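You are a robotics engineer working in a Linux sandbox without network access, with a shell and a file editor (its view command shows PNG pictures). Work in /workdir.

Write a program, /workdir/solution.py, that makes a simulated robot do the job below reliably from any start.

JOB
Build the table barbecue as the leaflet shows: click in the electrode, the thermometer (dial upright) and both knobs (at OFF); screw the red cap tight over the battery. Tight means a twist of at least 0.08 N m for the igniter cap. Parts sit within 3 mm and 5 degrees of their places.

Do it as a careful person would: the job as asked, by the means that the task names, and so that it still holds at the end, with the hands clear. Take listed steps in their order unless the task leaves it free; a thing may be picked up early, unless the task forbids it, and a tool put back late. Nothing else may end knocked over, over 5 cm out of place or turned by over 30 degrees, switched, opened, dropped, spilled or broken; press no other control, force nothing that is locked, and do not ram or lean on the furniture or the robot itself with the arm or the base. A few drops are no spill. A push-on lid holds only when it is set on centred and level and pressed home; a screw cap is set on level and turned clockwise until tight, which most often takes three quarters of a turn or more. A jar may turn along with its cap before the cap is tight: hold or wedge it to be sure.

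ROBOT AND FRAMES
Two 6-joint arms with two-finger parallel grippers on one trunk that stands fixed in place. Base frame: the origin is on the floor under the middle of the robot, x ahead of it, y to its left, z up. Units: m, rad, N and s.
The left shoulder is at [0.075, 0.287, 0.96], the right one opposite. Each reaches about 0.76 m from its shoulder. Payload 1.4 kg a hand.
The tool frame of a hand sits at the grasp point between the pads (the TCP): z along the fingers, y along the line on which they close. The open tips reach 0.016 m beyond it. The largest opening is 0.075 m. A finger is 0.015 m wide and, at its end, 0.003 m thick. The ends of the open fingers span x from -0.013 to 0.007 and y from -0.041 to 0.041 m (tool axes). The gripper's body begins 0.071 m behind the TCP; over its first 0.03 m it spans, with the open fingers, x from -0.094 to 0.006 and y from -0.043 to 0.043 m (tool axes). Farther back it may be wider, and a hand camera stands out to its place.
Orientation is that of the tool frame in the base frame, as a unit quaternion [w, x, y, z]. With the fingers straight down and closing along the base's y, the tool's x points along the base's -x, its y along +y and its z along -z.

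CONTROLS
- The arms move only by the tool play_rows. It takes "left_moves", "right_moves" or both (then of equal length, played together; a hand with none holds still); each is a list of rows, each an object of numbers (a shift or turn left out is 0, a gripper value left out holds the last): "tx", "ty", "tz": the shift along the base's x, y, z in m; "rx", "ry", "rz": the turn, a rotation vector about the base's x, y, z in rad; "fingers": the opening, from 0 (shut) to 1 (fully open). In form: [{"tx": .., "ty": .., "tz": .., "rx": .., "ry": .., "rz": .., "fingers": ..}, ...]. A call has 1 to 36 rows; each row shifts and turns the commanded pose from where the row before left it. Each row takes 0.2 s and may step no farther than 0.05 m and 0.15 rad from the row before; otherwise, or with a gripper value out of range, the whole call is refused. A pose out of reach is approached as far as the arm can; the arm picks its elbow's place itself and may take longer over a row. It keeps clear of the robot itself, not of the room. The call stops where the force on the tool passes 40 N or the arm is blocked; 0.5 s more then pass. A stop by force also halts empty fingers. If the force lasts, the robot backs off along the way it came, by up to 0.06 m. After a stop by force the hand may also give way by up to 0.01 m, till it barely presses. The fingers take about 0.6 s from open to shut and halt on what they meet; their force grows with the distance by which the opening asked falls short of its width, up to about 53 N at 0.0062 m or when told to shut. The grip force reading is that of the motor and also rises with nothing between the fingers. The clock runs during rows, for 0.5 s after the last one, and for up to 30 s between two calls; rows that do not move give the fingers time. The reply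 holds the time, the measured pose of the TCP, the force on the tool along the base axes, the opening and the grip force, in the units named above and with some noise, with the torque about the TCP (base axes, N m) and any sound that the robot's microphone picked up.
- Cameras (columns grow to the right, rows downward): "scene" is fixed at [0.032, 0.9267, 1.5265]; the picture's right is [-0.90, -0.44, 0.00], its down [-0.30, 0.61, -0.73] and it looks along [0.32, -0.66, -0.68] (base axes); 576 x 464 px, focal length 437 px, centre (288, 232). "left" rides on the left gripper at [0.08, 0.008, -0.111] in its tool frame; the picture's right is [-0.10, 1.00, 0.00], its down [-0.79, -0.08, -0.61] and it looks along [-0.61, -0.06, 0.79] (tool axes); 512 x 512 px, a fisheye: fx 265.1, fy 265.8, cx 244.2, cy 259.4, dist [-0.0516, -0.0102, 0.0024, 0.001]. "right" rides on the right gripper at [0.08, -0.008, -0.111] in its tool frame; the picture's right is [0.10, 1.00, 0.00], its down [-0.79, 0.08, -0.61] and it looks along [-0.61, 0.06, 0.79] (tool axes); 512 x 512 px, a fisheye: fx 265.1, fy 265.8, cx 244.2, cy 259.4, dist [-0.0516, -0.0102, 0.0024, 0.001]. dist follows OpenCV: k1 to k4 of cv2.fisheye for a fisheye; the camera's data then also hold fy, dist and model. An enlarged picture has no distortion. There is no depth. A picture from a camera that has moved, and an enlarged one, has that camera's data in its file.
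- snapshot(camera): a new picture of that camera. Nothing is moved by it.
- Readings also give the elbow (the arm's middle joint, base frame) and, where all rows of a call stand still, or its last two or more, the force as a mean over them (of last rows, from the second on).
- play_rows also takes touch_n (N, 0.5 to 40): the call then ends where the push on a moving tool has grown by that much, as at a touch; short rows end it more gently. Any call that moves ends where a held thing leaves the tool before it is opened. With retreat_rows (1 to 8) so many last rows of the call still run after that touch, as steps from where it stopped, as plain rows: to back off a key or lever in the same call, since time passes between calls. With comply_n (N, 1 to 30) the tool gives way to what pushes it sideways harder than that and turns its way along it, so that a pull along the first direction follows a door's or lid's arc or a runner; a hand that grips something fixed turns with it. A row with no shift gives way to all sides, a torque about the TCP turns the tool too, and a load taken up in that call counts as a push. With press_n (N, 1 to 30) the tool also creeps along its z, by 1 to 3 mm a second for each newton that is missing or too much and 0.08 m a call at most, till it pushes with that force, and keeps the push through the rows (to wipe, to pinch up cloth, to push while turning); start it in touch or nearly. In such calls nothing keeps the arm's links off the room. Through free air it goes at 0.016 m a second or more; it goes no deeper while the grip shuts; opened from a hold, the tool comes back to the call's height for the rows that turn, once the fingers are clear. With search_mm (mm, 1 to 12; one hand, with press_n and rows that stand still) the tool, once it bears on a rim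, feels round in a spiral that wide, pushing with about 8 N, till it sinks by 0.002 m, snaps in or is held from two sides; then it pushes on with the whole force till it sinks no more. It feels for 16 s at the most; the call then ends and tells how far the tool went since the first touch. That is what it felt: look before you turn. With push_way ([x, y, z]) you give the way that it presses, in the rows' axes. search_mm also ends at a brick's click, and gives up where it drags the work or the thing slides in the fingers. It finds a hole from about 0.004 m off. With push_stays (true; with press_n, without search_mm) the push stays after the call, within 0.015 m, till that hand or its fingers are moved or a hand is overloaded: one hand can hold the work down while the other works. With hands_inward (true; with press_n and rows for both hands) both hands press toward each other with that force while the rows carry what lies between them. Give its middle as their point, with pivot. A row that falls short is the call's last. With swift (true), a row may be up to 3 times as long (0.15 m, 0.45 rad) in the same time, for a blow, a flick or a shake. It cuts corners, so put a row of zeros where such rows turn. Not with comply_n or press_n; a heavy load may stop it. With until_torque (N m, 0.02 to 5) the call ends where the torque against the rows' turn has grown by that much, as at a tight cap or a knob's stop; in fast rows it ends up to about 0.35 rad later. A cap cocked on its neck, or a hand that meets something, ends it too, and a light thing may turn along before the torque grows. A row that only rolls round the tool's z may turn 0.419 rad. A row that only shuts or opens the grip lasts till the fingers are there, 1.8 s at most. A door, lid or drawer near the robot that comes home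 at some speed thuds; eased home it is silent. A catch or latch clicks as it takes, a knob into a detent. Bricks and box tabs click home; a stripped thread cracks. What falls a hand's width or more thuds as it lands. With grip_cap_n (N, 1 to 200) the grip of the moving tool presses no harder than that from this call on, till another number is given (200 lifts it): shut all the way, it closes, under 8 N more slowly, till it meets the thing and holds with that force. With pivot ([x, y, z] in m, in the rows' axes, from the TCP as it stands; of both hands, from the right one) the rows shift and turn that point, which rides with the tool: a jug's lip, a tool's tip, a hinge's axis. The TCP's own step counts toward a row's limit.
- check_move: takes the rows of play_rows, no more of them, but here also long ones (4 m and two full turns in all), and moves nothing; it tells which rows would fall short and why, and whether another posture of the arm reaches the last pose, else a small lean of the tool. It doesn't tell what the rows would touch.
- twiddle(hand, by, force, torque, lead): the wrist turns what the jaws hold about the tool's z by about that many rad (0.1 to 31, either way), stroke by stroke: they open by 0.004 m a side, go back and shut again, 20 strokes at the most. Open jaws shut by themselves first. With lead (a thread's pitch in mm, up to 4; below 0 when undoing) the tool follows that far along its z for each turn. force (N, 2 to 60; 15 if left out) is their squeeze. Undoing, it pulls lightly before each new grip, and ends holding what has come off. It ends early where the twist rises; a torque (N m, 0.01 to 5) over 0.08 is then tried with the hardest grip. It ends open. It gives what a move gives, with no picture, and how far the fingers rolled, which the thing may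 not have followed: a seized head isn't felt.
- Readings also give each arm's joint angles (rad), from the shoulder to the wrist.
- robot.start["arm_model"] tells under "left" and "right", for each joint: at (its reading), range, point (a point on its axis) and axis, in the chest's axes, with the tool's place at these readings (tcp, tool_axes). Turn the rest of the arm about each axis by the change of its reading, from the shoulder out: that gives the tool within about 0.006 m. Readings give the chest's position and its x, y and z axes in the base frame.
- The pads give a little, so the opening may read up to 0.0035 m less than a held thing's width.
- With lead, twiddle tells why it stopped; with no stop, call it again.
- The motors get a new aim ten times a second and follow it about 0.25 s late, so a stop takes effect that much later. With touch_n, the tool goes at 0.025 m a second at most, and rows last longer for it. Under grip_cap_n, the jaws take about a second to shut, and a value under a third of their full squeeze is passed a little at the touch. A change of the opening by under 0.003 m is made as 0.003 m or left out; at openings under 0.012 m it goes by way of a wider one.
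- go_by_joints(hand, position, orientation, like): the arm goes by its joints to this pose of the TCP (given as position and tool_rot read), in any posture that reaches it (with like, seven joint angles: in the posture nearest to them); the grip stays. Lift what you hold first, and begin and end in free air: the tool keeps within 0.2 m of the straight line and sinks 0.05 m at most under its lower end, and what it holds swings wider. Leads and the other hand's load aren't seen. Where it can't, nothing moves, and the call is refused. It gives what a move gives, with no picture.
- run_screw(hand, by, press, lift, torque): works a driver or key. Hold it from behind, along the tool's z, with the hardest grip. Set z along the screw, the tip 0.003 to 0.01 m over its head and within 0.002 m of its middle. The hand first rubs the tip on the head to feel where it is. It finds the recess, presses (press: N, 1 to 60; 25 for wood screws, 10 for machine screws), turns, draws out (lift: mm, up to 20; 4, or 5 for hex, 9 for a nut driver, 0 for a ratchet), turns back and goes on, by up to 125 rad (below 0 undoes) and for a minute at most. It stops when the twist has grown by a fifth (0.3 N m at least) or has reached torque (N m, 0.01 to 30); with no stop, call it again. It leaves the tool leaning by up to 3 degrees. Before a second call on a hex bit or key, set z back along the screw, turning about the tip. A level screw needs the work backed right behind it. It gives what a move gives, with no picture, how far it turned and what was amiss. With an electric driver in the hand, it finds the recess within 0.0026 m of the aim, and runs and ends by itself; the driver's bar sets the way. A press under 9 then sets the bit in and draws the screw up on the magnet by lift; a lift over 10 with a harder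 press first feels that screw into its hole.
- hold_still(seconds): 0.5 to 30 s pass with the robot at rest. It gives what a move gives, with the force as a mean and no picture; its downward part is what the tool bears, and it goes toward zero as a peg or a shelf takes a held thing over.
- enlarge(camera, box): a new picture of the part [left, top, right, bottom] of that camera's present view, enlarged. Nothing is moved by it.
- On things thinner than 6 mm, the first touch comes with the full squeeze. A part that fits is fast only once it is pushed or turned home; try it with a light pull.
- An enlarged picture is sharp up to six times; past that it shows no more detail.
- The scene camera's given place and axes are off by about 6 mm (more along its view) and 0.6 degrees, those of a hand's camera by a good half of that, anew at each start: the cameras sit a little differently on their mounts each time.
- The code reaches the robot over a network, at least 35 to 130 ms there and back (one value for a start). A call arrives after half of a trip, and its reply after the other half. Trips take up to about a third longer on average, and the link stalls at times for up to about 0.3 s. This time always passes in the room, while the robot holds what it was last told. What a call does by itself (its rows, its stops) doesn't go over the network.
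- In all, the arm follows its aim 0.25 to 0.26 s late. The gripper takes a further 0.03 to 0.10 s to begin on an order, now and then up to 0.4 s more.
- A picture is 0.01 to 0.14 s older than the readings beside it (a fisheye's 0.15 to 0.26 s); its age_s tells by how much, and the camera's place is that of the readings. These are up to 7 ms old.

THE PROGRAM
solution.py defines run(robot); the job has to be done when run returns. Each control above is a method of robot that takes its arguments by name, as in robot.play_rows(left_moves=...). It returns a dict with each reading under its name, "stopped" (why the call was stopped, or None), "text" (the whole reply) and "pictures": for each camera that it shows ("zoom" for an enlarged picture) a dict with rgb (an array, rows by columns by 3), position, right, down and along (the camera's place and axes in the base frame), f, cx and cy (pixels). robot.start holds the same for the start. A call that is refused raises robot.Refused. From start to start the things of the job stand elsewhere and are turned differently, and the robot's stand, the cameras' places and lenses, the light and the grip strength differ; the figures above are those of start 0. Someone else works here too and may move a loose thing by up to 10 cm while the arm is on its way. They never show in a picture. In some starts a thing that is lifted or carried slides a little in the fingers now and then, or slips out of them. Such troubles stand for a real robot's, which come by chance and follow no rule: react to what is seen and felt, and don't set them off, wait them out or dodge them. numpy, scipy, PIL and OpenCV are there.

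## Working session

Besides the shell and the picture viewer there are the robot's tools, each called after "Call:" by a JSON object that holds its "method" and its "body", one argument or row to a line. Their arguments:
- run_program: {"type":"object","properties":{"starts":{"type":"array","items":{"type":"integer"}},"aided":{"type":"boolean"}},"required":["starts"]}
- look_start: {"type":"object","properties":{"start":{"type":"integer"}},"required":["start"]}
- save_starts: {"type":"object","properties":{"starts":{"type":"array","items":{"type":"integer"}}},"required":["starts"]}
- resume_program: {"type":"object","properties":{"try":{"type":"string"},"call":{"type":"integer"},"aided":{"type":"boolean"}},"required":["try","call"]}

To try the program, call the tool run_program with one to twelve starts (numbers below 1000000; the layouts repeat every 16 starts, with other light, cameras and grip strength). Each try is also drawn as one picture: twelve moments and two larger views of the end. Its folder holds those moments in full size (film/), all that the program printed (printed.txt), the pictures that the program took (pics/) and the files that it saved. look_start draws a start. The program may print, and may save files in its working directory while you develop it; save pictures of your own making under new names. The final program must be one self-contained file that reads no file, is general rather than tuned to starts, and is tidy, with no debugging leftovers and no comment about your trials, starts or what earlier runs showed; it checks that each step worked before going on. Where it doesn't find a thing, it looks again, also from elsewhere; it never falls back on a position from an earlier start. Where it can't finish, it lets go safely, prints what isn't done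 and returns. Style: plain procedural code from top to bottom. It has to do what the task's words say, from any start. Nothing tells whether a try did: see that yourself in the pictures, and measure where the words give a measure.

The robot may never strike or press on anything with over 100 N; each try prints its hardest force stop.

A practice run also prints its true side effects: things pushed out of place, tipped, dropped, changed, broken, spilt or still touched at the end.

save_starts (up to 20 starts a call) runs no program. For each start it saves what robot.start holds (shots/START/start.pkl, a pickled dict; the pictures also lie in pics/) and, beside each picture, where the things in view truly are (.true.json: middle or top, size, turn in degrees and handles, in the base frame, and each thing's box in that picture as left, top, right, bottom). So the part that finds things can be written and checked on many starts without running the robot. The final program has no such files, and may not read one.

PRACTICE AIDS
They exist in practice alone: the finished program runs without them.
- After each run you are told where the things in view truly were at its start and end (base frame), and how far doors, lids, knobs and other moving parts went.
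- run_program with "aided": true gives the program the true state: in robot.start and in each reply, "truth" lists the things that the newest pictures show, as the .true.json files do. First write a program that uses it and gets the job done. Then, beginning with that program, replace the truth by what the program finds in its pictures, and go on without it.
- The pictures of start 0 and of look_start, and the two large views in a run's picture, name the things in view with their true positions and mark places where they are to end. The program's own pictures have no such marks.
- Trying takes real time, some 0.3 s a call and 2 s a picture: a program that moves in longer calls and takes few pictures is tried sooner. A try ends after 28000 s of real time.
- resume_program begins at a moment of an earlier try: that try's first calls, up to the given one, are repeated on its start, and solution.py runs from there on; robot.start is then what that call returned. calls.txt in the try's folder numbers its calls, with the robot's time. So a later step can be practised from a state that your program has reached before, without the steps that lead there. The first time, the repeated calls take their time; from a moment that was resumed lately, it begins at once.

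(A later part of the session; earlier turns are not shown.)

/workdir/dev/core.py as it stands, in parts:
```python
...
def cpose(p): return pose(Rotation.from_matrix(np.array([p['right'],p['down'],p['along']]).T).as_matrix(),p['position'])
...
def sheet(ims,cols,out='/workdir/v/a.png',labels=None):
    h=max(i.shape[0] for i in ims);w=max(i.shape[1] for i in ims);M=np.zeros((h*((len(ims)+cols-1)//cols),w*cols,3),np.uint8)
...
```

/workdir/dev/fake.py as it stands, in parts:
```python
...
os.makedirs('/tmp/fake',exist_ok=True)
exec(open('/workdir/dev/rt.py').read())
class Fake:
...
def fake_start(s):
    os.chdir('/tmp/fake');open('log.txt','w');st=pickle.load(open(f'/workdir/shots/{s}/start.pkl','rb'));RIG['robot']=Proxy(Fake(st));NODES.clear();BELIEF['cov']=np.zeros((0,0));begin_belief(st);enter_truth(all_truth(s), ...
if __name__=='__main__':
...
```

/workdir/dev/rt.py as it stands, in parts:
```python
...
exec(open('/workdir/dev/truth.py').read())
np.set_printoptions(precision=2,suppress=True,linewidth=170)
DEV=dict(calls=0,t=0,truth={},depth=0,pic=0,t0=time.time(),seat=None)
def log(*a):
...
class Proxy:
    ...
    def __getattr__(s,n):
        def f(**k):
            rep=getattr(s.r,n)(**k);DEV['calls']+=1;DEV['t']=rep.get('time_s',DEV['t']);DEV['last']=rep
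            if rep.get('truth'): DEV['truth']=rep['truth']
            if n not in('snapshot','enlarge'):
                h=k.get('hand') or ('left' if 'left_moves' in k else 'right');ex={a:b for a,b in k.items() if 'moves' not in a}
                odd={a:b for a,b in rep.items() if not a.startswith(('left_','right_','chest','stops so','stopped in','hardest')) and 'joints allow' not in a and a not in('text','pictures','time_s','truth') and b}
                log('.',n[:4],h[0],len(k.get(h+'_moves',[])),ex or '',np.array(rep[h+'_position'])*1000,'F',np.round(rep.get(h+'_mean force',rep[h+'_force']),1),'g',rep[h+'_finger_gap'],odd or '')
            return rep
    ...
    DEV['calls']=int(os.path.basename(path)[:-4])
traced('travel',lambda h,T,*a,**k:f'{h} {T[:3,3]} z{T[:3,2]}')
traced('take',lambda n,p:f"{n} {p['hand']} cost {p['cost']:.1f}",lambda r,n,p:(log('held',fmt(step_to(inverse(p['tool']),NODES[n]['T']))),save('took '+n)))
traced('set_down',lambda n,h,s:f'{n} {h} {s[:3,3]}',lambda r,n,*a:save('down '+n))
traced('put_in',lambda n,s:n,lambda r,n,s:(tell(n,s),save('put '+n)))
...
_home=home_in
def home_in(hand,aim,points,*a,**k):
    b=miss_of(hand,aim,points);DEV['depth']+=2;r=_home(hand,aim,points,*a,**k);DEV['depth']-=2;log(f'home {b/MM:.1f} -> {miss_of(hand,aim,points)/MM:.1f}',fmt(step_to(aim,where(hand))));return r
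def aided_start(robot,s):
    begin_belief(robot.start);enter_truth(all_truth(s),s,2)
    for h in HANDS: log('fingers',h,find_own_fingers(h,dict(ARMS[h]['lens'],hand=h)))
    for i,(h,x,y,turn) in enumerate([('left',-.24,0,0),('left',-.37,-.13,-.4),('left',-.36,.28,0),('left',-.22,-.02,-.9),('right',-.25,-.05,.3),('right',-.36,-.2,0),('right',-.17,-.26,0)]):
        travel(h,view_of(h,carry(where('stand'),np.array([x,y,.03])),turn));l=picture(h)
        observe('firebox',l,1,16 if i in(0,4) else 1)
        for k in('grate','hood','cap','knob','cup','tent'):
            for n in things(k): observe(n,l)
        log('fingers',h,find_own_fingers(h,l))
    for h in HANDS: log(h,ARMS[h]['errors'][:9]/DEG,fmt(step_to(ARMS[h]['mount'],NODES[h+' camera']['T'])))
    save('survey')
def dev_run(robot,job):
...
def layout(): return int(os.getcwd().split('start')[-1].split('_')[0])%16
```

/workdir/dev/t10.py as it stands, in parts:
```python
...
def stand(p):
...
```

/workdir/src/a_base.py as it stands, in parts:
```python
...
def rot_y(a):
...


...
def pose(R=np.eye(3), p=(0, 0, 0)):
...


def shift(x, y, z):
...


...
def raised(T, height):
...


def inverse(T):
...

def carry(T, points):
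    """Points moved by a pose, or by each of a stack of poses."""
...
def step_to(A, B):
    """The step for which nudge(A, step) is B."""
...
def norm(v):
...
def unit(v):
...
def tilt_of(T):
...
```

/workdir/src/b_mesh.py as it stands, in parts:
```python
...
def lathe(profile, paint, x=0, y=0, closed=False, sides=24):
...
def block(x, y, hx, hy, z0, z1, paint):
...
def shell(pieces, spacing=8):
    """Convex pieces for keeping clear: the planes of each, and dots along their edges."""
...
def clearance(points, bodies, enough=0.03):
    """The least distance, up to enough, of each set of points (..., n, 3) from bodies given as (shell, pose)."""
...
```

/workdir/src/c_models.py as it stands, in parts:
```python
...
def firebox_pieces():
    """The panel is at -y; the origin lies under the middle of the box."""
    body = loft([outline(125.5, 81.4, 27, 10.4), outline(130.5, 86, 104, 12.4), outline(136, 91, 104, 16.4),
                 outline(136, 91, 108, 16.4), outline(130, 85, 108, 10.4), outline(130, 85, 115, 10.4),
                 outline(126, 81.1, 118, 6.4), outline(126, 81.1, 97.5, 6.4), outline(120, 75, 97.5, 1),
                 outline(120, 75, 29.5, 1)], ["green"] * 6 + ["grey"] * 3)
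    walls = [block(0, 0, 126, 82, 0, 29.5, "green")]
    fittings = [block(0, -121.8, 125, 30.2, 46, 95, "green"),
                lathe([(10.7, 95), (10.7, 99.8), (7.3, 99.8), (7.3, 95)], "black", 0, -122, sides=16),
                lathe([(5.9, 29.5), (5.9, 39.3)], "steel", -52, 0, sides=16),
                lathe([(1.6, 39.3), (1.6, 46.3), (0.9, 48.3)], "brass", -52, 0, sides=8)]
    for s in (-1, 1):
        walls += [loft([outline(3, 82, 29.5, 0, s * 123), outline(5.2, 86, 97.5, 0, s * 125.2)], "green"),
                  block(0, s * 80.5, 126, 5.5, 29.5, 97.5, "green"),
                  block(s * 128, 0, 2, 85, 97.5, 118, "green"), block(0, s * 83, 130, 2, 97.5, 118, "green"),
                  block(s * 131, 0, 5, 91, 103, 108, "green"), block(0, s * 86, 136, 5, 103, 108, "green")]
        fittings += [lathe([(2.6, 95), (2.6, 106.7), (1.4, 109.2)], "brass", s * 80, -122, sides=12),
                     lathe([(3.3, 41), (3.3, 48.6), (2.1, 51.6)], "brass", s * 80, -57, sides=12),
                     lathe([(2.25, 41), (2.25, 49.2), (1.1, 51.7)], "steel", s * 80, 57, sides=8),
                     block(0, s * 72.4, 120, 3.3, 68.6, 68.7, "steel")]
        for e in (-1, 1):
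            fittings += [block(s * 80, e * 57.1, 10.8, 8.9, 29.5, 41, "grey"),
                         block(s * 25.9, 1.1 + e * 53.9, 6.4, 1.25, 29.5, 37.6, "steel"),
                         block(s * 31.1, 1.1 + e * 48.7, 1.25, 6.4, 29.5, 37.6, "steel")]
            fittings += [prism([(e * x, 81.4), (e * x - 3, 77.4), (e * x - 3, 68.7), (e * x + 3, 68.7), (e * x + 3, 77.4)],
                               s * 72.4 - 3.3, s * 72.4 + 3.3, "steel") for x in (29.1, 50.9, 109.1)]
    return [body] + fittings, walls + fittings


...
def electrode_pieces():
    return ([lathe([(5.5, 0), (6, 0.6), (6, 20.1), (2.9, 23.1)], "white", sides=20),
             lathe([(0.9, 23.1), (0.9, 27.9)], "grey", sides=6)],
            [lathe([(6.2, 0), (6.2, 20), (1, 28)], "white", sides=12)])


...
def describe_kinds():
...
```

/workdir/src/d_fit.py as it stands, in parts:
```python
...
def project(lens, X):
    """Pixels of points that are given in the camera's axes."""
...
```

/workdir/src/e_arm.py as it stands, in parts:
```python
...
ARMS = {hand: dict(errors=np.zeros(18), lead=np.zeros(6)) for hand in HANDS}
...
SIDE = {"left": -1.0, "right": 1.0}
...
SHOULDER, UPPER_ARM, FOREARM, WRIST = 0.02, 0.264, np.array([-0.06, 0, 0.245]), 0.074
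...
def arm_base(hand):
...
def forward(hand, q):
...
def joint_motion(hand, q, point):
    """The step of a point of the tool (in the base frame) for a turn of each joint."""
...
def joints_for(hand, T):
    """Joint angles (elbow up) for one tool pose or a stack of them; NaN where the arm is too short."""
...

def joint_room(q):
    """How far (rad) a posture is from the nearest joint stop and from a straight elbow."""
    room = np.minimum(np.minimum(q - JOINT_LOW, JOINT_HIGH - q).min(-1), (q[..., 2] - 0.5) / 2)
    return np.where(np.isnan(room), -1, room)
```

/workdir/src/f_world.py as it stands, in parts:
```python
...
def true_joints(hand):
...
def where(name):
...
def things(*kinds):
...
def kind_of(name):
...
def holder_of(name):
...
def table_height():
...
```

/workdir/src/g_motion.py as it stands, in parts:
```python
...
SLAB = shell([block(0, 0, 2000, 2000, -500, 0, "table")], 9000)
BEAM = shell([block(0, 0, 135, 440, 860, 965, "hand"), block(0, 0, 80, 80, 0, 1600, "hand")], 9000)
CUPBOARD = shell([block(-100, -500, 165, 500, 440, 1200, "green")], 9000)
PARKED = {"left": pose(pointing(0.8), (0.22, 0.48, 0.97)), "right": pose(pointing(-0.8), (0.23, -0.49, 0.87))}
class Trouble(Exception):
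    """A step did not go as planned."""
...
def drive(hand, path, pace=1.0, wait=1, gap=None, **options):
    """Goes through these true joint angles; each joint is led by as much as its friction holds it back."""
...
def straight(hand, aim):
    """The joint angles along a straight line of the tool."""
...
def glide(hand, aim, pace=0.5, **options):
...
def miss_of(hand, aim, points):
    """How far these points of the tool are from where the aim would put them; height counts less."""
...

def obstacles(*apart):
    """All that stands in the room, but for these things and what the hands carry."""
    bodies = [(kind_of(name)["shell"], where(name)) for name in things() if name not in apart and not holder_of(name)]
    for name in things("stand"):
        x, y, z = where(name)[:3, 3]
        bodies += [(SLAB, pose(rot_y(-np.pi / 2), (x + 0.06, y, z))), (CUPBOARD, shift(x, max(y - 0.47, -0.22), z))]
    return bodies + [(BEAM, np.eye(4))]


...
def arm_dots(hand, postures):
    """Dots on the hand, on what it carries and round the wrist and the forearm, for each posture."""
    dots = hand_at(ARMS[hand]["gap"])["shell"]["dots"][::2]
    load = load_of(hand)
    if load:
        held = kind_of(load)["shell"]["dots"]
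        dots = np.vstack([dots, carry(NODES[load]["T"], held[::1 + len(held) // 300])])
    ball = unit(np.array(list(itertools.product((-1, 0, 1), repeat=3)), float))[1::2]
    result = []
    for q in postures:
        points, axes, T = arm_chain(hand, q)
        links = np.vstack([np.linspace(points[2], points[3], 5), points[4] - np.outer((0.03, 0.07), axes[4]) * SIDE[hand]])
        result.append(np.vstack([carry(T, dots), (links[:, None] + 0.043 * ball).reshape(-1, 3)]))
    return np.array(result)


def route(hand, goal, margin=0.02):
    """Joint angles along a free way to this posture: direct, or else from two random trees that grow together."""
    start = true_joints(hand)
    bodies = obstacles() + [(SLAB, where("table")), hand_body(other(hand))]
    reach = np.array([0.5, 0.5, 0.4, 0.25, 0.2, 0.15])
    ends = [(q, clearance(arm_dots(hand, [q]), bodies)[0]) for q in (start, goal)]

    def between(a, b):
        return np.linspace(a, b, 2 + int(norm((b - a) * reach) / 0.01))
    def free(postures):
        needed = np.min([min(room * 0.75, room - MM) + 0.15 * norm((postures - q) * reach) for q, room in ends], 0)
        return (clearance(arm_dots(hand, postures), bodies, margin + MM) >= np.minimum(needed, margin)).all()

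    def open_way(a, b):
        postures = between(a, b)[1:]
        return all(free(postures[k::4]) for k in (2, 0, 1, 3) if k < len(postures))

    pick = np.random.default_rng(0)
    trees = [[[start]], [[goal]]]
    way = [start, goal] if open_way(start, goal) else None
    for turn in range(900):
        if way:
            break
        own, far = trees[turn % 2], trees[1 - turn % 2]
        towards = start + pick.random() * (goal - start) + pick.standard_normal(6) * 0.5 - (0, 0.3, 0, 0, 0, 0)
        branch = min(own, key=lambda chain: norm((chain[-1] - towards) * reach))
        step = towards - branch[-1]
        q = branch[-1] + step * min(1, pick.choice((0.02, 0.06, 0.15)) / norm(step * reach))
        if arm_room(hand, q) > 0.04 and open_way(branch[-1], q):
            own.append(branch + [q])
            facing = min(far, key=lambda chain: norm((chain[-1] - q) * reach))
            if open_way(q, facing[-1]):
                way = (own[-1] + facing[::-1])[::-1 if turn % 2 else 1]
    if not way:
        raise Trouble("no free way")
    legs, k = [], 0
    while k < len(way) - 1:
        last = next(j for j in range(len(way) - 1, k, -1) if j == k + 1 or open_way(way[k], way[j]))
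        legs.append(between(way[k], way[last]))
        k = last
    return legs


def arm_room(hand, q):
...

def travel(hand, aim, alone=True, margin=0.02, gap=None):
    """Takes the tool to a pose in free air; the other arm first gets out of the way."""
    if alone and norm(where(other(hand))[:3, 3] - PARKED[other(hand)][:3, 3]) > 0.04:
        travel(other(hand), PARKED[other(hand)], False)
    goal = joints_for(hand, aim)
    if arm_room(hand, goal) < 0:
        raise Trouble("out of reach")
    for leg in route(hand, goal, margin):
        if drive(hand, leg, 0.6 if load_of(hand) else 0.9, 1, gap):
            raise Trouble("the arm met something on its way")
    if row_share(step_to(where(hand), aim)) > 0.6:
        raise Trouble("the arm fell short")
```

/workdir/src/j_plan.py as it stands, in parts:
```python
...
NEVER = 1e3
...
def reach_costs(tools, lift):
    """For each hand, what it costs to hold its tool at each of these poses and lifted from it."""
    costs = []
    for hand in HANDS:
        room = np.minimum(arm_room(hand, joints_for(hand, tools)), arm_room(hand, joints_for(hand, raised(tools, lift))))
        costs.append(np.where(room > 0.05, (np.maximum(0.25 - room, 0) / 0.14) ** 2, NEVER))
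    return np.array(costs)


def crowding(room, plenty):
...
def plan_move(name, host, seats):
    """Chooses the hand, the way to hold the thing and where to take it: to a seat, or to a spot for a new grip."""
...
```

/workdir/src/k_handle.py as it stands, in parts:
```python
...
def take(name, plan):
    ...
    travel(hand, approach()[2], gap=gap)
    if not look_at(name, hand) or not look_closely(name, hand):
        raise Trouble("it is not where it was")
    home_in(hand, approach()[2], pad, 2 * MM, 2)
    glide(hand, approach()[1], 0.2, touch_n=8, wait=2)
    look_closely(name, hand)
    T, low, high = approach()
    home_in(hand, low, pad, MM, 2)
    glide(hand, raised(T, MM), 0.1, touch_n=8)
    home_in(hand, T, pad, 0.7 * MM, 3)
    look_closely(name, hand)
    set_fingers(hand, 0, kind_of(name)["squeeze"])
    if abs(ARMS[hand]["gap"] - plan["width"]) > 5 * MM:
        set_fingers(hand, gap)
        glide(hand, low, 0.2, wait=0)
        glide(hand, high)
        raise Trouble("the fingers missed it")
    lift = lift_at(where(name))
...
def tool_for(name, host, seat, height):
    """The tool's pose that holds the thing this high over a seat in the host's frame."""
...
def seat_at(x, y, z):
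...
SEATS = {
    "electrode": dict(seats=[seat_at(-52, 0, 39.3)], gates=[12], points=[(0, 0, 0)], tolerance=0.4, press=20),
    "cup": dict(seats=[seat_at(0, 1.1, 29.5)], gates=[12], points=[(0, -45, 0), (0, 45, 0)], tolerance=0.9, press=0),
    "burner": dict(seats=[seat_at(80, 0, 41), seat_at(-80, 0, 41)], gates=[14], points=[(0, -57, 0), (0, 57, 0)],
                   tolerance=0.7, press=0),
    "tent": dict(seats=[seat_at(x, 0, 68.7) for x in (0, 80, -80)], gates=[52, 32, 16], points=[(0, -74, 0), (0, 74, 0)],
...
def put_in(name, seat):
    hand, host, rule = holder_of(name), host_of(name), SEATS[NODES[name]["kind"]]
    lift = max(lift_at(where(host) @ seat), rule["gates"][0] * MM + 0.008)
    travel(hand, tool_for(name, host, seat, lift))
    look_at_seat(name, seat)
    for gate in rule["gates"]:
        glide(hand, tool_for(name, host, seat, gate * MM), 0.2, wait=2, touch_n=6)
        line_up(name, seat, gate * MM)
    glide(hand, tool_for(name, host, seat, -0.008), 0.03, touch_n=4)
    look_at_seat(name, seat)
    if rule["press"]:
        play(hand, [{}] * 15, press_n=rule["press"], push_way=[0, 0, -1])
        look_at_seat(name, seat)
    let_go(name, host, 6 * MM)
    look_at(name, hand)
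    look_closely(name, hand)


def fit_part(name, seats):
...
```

View /workdir/v/a.png

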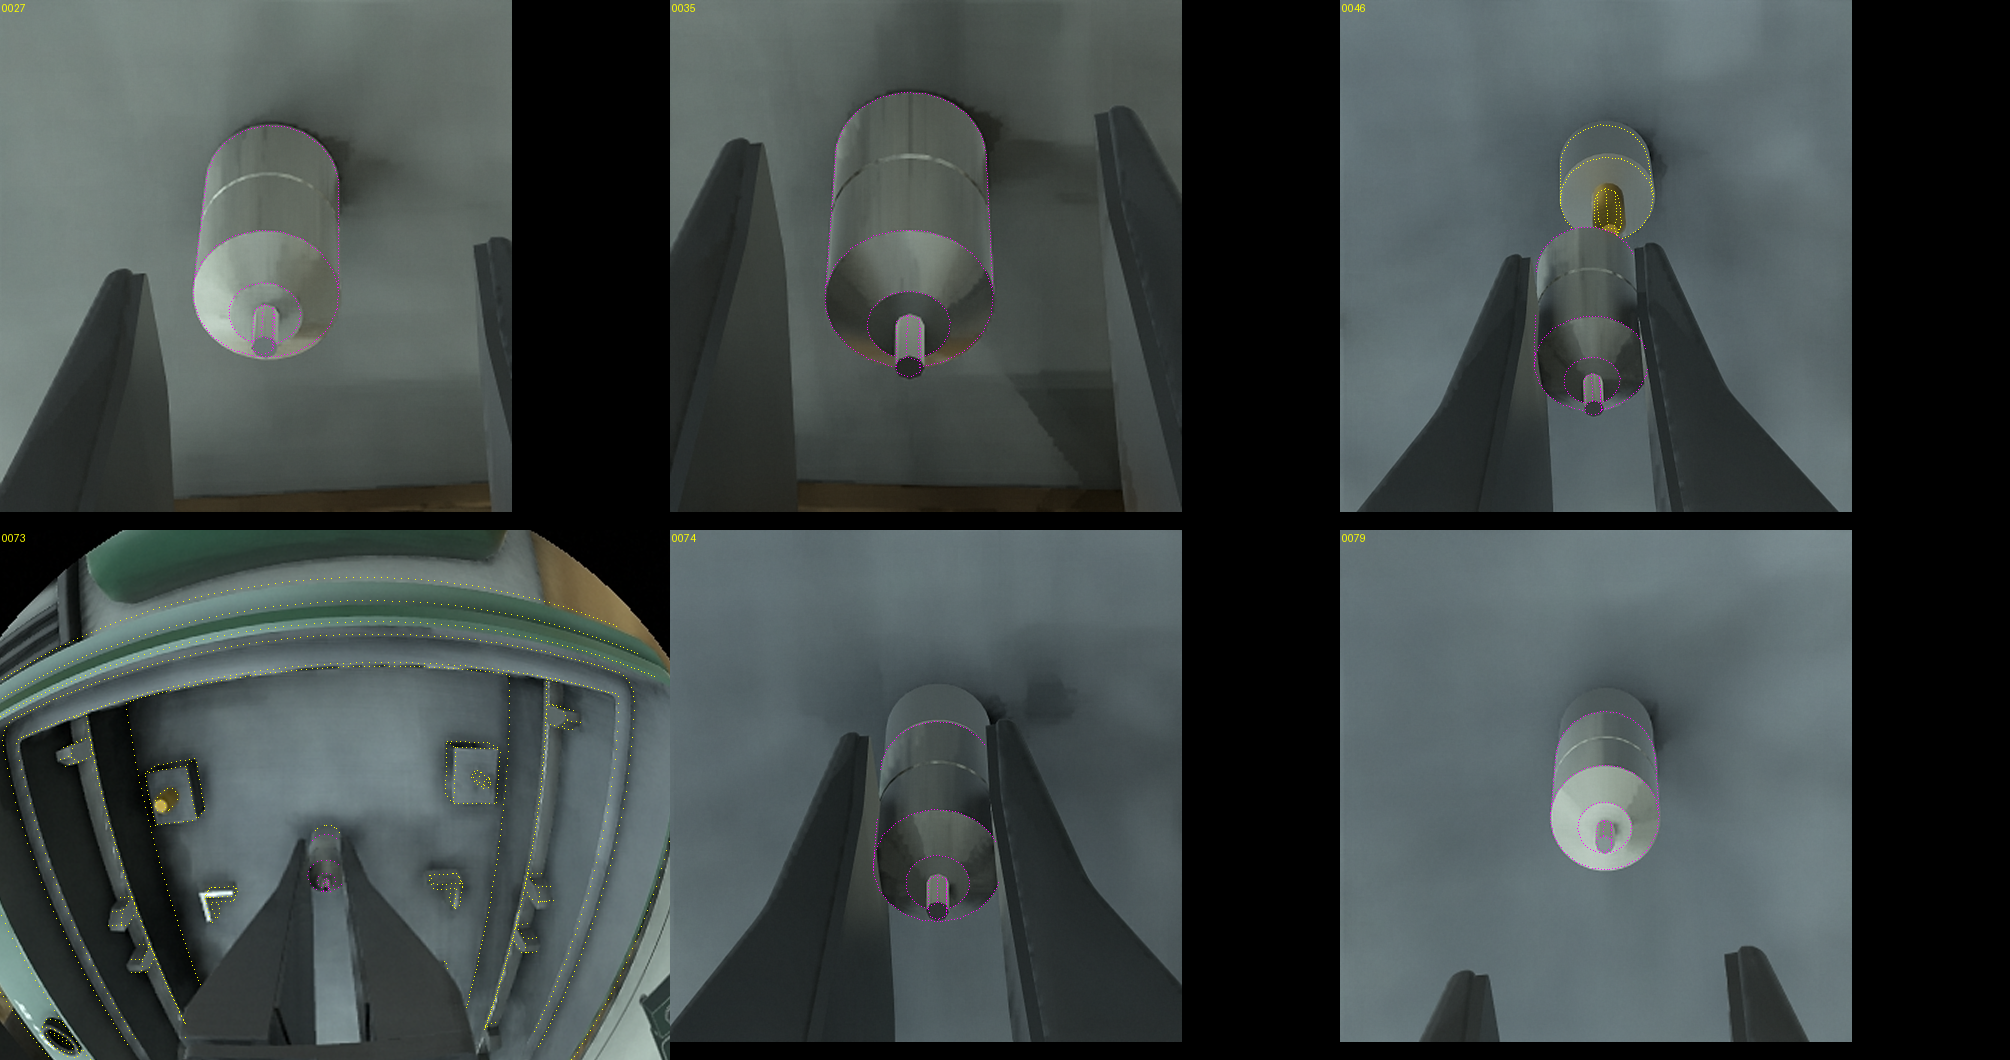

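```bash
cd /workdir; python - <<'E'
def sub(p,a,b,n=1):
    s=open(p).read();assert a in s,(p,a);open(p,'w').write(s.replace(a,b) if n==0 else s.replace(a,b,n))
sub('src/c_models.py','''[lathe([(5.5, 0), (6, 0.6), (6, 20.1), (2.9, 23.1)], "white", sides=20),
             lathe([(0.9, 23.1), (0.9, 27.9)], "grey", sides=6)],
            [lathe([(6.2, 0), (6.2, 20), (1, 28)], "white", sides=12)])''','''[lathe([(5.7, 0), (6.2, 0.6), (6.2, 20.8), (3, 23.9)], "white", sides=20),
             lathe([(1, 23.9), (1, 28.9)], "grey", sides=6)],
            [lathe([(6.4, 0), (6.4, 21), (1, 29)], "white", sides=12)])''')
sub('src/c_models.py','lathe([(1.6, 39.3), (1.6, 46.3), (0.9, 48.3)], "brass", -52, 0, sides=8)','lathe([(2, 39.3), (2, 47), (1, 49)], "brass", -52, 0, sides=10)')
sub('src/e_arm.py','''def joint_room(q):''','''def forearm_points(hand, q):
    """Points along the middle of the forearm, for one posture or a stack of them."""
    def reach(angle, x, z):
        return np.stack([x * np.cos(angle) + z * np.sin(angle), z * np.cos(angle) - x * np.sin(angle)], -1)

    length = np.linspace(0, FOREARM[2], 6)
    flat = (SHOULDER, 0) + reach(q[..., 1:2], 0, UPPER_ARM) + reach(q[..., 1:2] + q[..., 2:3], FOREARM[0], length)
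    swing = SIDE[hand] * q[..., :1]
    return arm_base(hand) + np.stack([flat[..., 0] * np.cos(swing), flat[..., 0] * np.sin(swing), flat[..., 1]], -1)


def joint_room(q):''')
sub('src/g_motion.py','''BEAM = shell([block(0, 0, 135, 440, 860, 965, "hand"), block(0, 0, 80, 80, 0, 1600, "hand")], 9000)''',
'''TRUNK = shell([block(30, 0, 135, 440, 760, 858, "hand"), block(-55, 0, 45, 45, 840, 1600, "hand")]
              + [lathe([(66, 840), (66, 1000)], "hand", 60, y, sides=12) for y in (-300, 300)], 9000)''')
sub('src/g_motion.py','(BEAM, np.eye(4))','(TRUNK, np.eye(4))')
sub('src/g_motion.py','''        links = np.vstack([np.linspace(points[2], points[3], 5), points[4] - np.outer((0.03, 0.07), axes[4]) * SIDE[hand]])
        result.append(np.vstack([carry(T, dots), (links[:, None] + 0.043 * ball).reshape(-1, 3)]))''',
'''        links = np.vstack([forearm_points(hand, q), points[4] - np.outer((0.03, 0.07), axes[4]) * SIDE[hand]])
        result.append(np.vstack([carry(T, dots), (links[:, None] + LINK_RADIUS * ball).reshape(-1, 3)]))''')
sub('src/g_motion.py','CUPBOARD =','LINK_RADIUS = 0.04\nCUPBOARD =')
sub('src/g_motion.py','''    ball = unit(np.array(list(itertools.product((-1, 0, 1), repeat=3)), float))[1::2]''','''    ball = unit(np.array(list(itertools.product((-1, 0, 1), repeat=3)), float))[::2]''')
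s=open('src/g_motion.py').read()
old=s[s.index('def home_in'):s.index('def obstacles')]
new='''def correct(hand, aim, points, gain=1.0, pace=0.4, **options):
    """One short move to the aim. Wrist joints that are nearly right stay, and the big joints make up for them."""
    q = true_joints(hand)
    step = straight(hand, aim)[-1] - q
    left = np.r_[0, 0, 0, np.where(abs(step[3:]) < 0.3 * DEG, step[3:], 0)]
    J = joint_motion(hand, q, carry(aim, points).mean(0))[:3]
    step += np.r_[np.linalg.solve(J[:, :3], J @ left), 0, 0, 0] - left
    return drive(hand, [q, q + gain * step], pace, **options)


def home_in(hand, aim, points, tolerance, tries=6):
    """Small corrections until the tool is at the aim, or bears on something."""
    for _ in range(tries):
        if miss_of(hand, aim, points) < tolerance or norm(ARMS[hand]["force"]) > 7:
            break
        correct(hand, aim, points, 0.8)
    return miss_of(hand, aim, points) < tolerance


def lower(hand, aim, points, touch, stride=0.003):
    """Goes down to the aim in short strides that also take out the drift; tells whether it touched something."""
    height = (carry(where(hand), points) - carry(aim, points))[:, 2].mean()
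    for left in np.linspace(height, 0, 1 + max(1, round(height / stride)))[1:]:
        if correct(hand, raised(aim, left), points, 1, 0.03, touch_n=touch) or ARMS[hand]["force"][2] > touch + 1:
            return True
    return False


'''
s=s.replace(old,new)
s=s.replace('''    pick = np.random.default_rng(0)
    trees = [[[start]], [[goal]]]
    way = [start, goal] if open_way(start, goal) else None
''','''    def over(q, height):
        """A posture with the tool at least this high, drawn in towards the shoulder if it has to be."""
        T = forward(hand, q)
        inward = unit((arm_base(hand) - T[:3, 3]) * (1, 1, 0))
        ups = joints_for(hand, np.array([shift(*inward * d) @ raised(T, max(height - T[2, 3], 0)) for d in np.arange(8) / 100]))
        return ups[np.argmax(np.minimum(arm_room(hand, ups), 0.06))]

    plain = [[start, goal]] + [[start, over(start, h), over(goal, h), goal] for h in table_height() + np.arange(0.08, 0.3, 0.04)]
    way = next((way for way in plain if arm_room(hand, np.array(way[1:])).min() > 0
                and all(open_way(a, b) for a, b in zip(way, way[1:]))), None)
    pick = np.random.default_rng(0)
    trees = [[[start]], [[goal]]]
''')
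s=s.replace('''def obstacles(*apart):
    """All that stands in the room, but for these things and what the hands carry."""
    bodies = [(kind_of(name)["shell"], where(name)) for name in things() if name not in apart and not holder_of(name)]
    for name in things("stand"):
        x, y, z = where(name)[:3, 3]
        bodies += [(SLAB, pose(rot_y(-np.pi / 2), (x + 0.06, y, z))), (CUPBOARD, shift(x, max(y - 0.47, -0.22), z))]
    return bodies + [(TRUNK, np.eye(4))]
''','''def room_bodies():
    """The wall that the leaflet's stand is backed against, and the cupboard that hangs on it."""
    x, y, z = where("stand")[:3, 3]
    return [(SLAB, pose(rot_y(-np.pi / 2), (x + 0.06, y, z))), (CUPBOARD, shift(x, max(y - 0.47, -0.22), z))]


def obstacles(*apart):
    """All that stands in the room, but for these things and what the hands carry."""
    bodies = [(kind_of(name)["shell"], where(name)) for name in things() if name not in apart and not holder_of(name)]
    return bodies + room_bodies() + [(TRUNK, np.eye(4))]
''')
open('src/g_motion.py','w').write(s)
sub('src/j_plan.py','''        room = np.minimum(arm_room(hand, joints_for(hand, tools)), arm_room(hand, joints_for(hand, raised(tools, lift))))
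        costs.append(np.where(room > 0.05, (np.maximum(0.25 - room, 0) / 0.14) ** 2, NEVER))''','''        low, high = joints_for(hand, tools), joints_for(hand, raised(tools, lift))
        room = np.minimum(arm_room(hand, low), arm_room(hand, high))
        cost = np.where(room > 0.05, (np.maximum(0.25 - room, 0) / 0.14) ** 2, NEVER)
        fine = cost < NEVER
        if fine.any():
            cost[fine] += crowding(clearance(forearm_points(hand, high[fine]), room_bodies(), 0.07) - LINK_RADIUS, 0.03)
        costs.append(cost)''')
sub('src/k_handle.py','''    glide(hand, raised(T, MM), 0.1, touch_n=8)
    home_in(hand, T, pad, 0.7 * MM, 3)''','''    lower(hand, T, pad, 6, 0.005)
    home_in(hand, T, pad, 0.7 * MM, 2)''')
sub('src/k_handle.py','''    glide(hand, tool_for(name, host, seat, -0.008), 0.03, touch_n=4)
''','''    lower(hand, tool_for(name, host, seat, -0.005), carry(NODES[name]["T"], np.array(rule["points"]) * MM), 4)
''')
sub('src/k_handle.py','''seats=[seat_at(-52, 0, 39.3)], gates=[12]''','''seats=[seat_at(-52, 0, 39.3)], gates=[14]''')
sub('dev/rt.py','''def aided_start''','''_correct=correct
def correct(hand,aim,points,*a,**k):
    DEV['quiet']=True;r=_correct(hand,aim,points,*a,**k);DEV['quiet']=False
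    log('  >',r and r[:40] or '','tip',(carry(where(hand),points)-carry(aim,points)).mean(0)/MM,'rot',step_to(aim,where(hand))[3:]/DEG,'z %.1f'%(where(hand)[2,3]/MM),'F',ARMS[hand]['force'],DEV['odd'] or '');return r
def aided_start''')
sub('dev/rt.py',"                log('.',n[:4]","                DEV['odd']={a:str(b)[:70] for a,b in odd.items() if a!='stopped'};odd={a:str(b)[:90] for a,b in odd.items()}\n                if not DEV.get('quiet'): log('.',n[:4]")
sub('dev/rt.py',"np.set_printoptions(precision=2","np.set_printoptions(precision=1")
sub('dev/rt.py',"f'{h} {T[:3,3]} z{T[:3,2]}'","f'{h} {np.round(T[:3,3]*1000)} tilt {180-tilt_of(T)/DEG:.0f}'")
sub('dev/rt.py',"f'{n} {h} {s[:3,3]}'","f'{n} {h} {s[:3,3]*1000}'")
E
cat > solution.py <<'E'
exec(open('/workdir/dev/rt.py').read())
def job(robot):
    aided_start(robot,layout())
    for k in ('electrode','cup','burner','tent','grate'):
        for n,seat in zip(things(k),SEATS[k]['seats']): fit_part(n,[seat])
def run(robot): dev_run(robot,job)
E
sed -i "s/NODES.clear();BELIEF\['cov'\]=np.zeros((0,0));/NODES.clear();BELIEF['cov']=np.zeros((0,0));/" dev/fake.py; time python dev/fake.py 6
```

```text
6 ele:l cup:l burner 1:r **no free way** burner 2:r **no free way** ten:l ten:l ten:l gra:l gra:l kno:l kno:l bat:l cap:rl hoo:l the:rl robot 432s
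real	0m26.868s
user	0m25.993s
sys	0m0.706s
```

```bash
cd /workdir; cat > dev/t24.py <<'E'
__name__='x';exec(open('/workdir/dev/fake.py').read());describe_kinds();fake_start(6);np.set_printoptions(precision=3)
print(room_bodies()[1][1][:3,3]+[-.265,0,.44])
for n in ('burner 1','burner 2'):
    p=plan_move(n,'firebox',SEATS['burner']['seats'][:1]);h=p['hand'];T=where(n)@p['tool'];print(n,h,p['cost'],T[:3,3],T[:3,2])
    for l in (0,.03):
        q=joints_for(h,raised(T,l));print(q,forearm_points(h,q),clearance(arm_dots(h,[q]),room_bodies(),.1))
E
python dev/t24.py
```

```text
[ 0.351 -0.208  1.18 ]
burner 1 right 4.817560518788722 [ 0.502 -0.158  0.757] [ 0.  0. -1.]
[0.294 1.178 0.888 1.076 1.571 0.172] [[ 0.34  -0.215  1.114]
 [ 0.381 -0.203  1.091]
 [ 0.422 -0.19   1.067]
 [ 0.464 -0.178  1.044]
 [ 0.505 -0.165  1.021]
 [ 0.546 -0.153  0.997]] [0.023]
[0.294 1.137 0.848 1.157 1.571 0.172] [[ 0.331 -0.218  1.126]
 [ 0.374 -0.205  1.106]
 [ 0.417 -0.192  1.087]
 [ 0.46  -0.179  1.067]
 [ 0.503 -0.166  1.047]
 [ 0.546 -0.153  1.027]] [0.02]
burner 2 right 4.541572126156315 [ 0.479 -0.216  0.757] [-0.174  0.003 -0.985]
[0.167 1.216 0.857 1.241 1.539 0.181] [[ 0.352 -0.251  1.104]
 [ 0.395 -0.244  1.081]
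 [ 0.437 -0.237  1.057]
 [ 0.479 -0.229  1.034]
 [ 0.522 -0.222  1.01 ]
 [ 0.564 -0.215  0.987]] [0.016]
[0.167 1.171 0.824 1.318 1.539 0.181] [[ 0.344 -0.252  1.117]
 [ 0.388 -0.245  1.097]
 [ 0.432 -0.237  1.077]
 [ 0.476 -0.23   1.057]
 [ 0.52  -0.223  1.037]
 [ 0.564 -0.215  1.017]] [0.016]
```

```bash
cd /workdir; cat > dev/t25.py <<'E'
exec(open('/workdir/dev/core.py').read());exec(open('/workdir/dev/truth.py').read())
ims=[]
for s in range(16):
    l=pickle.load(open(f'shots/{s}/start.pkl','rb'))['pictures']['scene'];C=cpose(l)
    xs,ys=np.arange(.8,.05,-.003),np.arange(.9,-.5,-.003);Y,X=np.meshgrid(ys,xs)
    u=project(l,carry(inverse(C),np.stack([X,Y,0*X+.74],-1).reshape(-1,3))).reshape(X.shape+(2,))
    im=cv2.remap(l['rgb'],u[...,0].astype('f4'),u[...,1].astype('f4'),1)
    for y in(-.3,-.2,0,.7): im[::3,int((.9-y)/.003)]=(255,0,0)
    for x in(.7,.6,.15): im[int((.8-x)/.003),::3]=(255,0,0)
    ims.append(im)
sheet(ims,4,labels=range(16))
E
python dev/t25.py
```

```text
(no output)
```

View /workdir/v/a.png

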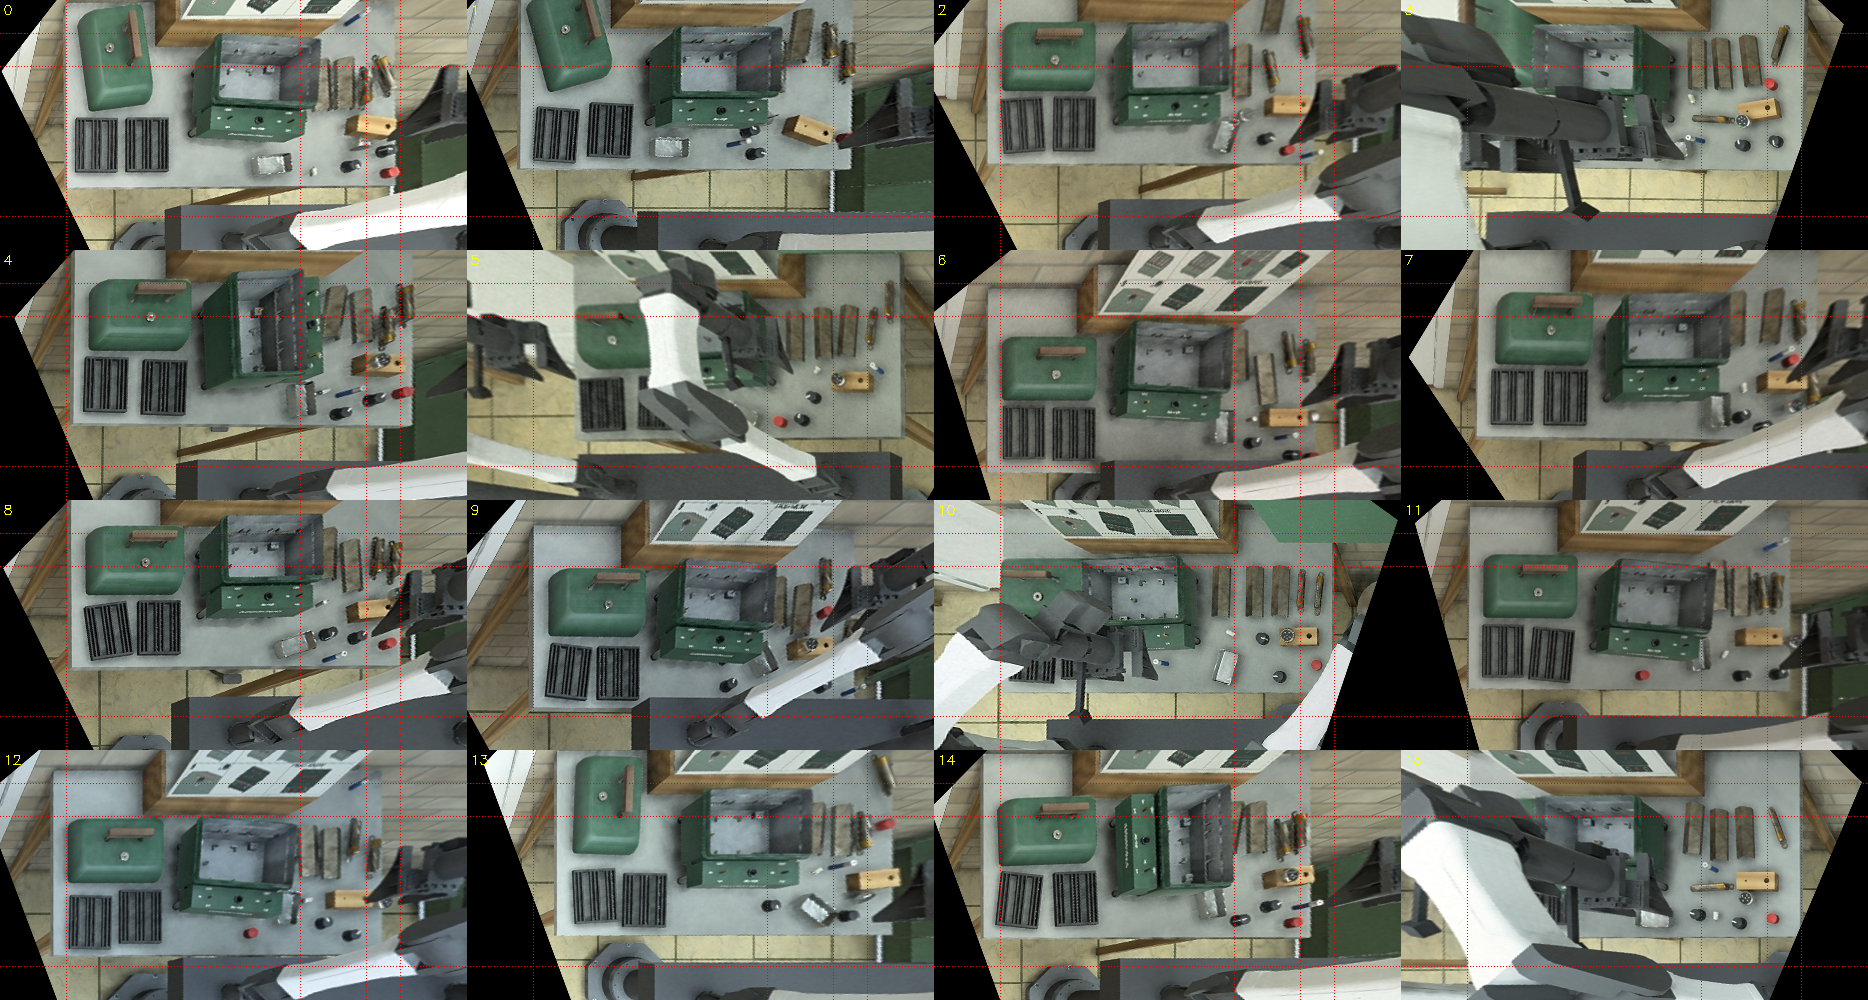

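```bash
cd /workdir; sed -i 's/LINK_RADIUS = 0.04/LINK_RADIUS = 0.028/; s/shift(x, max(y - 0.47, -0.22), z)/shift(x, y - 0.48, z)/' src/g_motion.py
time python dev/fake.py 6 burner; time python dev/fake.py 14 burner
```

```text
6 bur:rl burner 2:r **no free way** robot 55s
14 bur:rl bur:rl robot 125s
real	0m9.032s
user	0m8.692s
sys	0m0.309s

real	0m8.195s
user	0m7.662s
sys	0m0.499s
```

```bash
cd /workdir; python - <<'E'
def sub(p,a,b):
    s=open(p).read();assert a in s,(p,a);open(p,'w').write(s.replace(a,b,1))
p='src/g_motion.py'
sub(p,'def route(hand, goal, margin=0.02):','def route(hand, goal, margin):')
sub(p,'for turn in range(900):','for turn in range(500):')
sub(p,'''    if not way:
        raise Trouble("no free way")
    legs, k''','''    if not way:
        if margin < 0.01:
            raise Trouble("no free way")
        return route(hand, goal, margin * 0.6)
    legs, k''')
sub(p,'def travel(hand, aim, alone=True, margin=0.02, gap=None):','def travel(hand, aim, alone=True, gap=None):')
sub(p,'route(hand, goal, margin):\n        if drive','route(hand, goal, 0.02):\n        if drive')
E
time python dev/fake.py 6 burner
```

```text
6 bur:rl bur:rl robot 115s
real	0m10.992s
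user	0m10.508s
sys	0m0.415s
```

Call:
{"method": "run_program", "body": {
  "starts": [6],
  "aided": true
}}

```text
start 6: the program ran to its end; ended at 296 s after 193 calls; force stops 0; side effects: cupboard door1 is still touched; picture: runs/024_start6/film.png
truly, at the start (base frame, m): barbecue firebox middle [0.407, 0.254, 0.799], turned -93.0 degrees; foil grease cup middle [0.275, 0.046, 0.751], turned -91.0 degrees; burner tube middle [0.502, -0.158, 0.751], turned -83.0 degrees; burner tube middle [0.477, -0.216, 0.751], turned 89.0 degrees; flame tent middle [0.424, 0.066, 0.751], turned -93.0 degrees; flame tent middle [0.49, -0.011, 0.751], turned -89.0 degrees; flame tent middle [0.419, -0.092, 0.751], turned -84.0 degrees; half grate middle [0.257, 0.632, 0.747], turned -90.0 degrees; half grate middle [0.253, 0.483, 0.747], turned -90.0 degrees; igniter battery middle [0.244, -0.126, 0.765], turned 52.0 degrees; barbecue hood middle [0.445, 0.563, 0.793], turned -90.0 degrees; spark electrode middle [0.298, -0.041, 0.755], turned -88.0 degrees; burner knob middle [0.229, -0.045, 0.752], turned -112.0 degrees; burner knob middle [0.192, -0.163, 0.752], turned -11.0 degrees; igniter cap middle [0.186, -0.22, 0.752], turned 52.0 degrees; hood thermometer middle [0.304, -0.203, 0.752], turned -159.0 degrees
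truly, at the end (base frame, m): barbecue firebox middle [0.407, 0.254, 0.799], turned -93.0 degrees; foil grease cup middle [0.439, 0.253, 0.781], turned -93.0 degrees; burner tube middle [0.433, 0.173, 0.793], turned -93.0 degrees; burner tube middle [0.477, -0.216, 0.751], turned 89.0 degrees; flame tent middle [0.424, 0.066, 0.751], turned -93.0 degrees; flame tent middle [0.49, -0.011, 0.751], turned -89.0 degrees; flame tent middle [0.419, -0.092, 0.751], turned -84.0 degrees; half grate middle [0.257, 0.632, 0.747], turned -90.0 degrees; half grate middle [0.253, 0.483, 0.747], turned -90.0 degrees; igniter battery middle [0.244, -0.126, 0.765], turned 52.0 degrees; barbecue hood middle [0.445, 0.563, 0.793], turned -90.0 degrees; spark electrode middle [0.44, 0.305, 0.795], turned -96.0 degrees; burner knob middle [0.229, -0.045, 0.752], turned -112.0 degrees; burner knob middle [0.192, -0.163, 0.752], turned -11.0 degrees; igniter cap middle [0.186, -0.22, 0.752], turned 52.0 degrees; hood thermometer middle [0.304, -0.203, 0.752], turned -159.0 degrees
kdir/src/g_motion.py", line 214, in travel
    raise Trouble("the arm met something on its way")
<run_path>.Trouble: the arm met something on its way
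```

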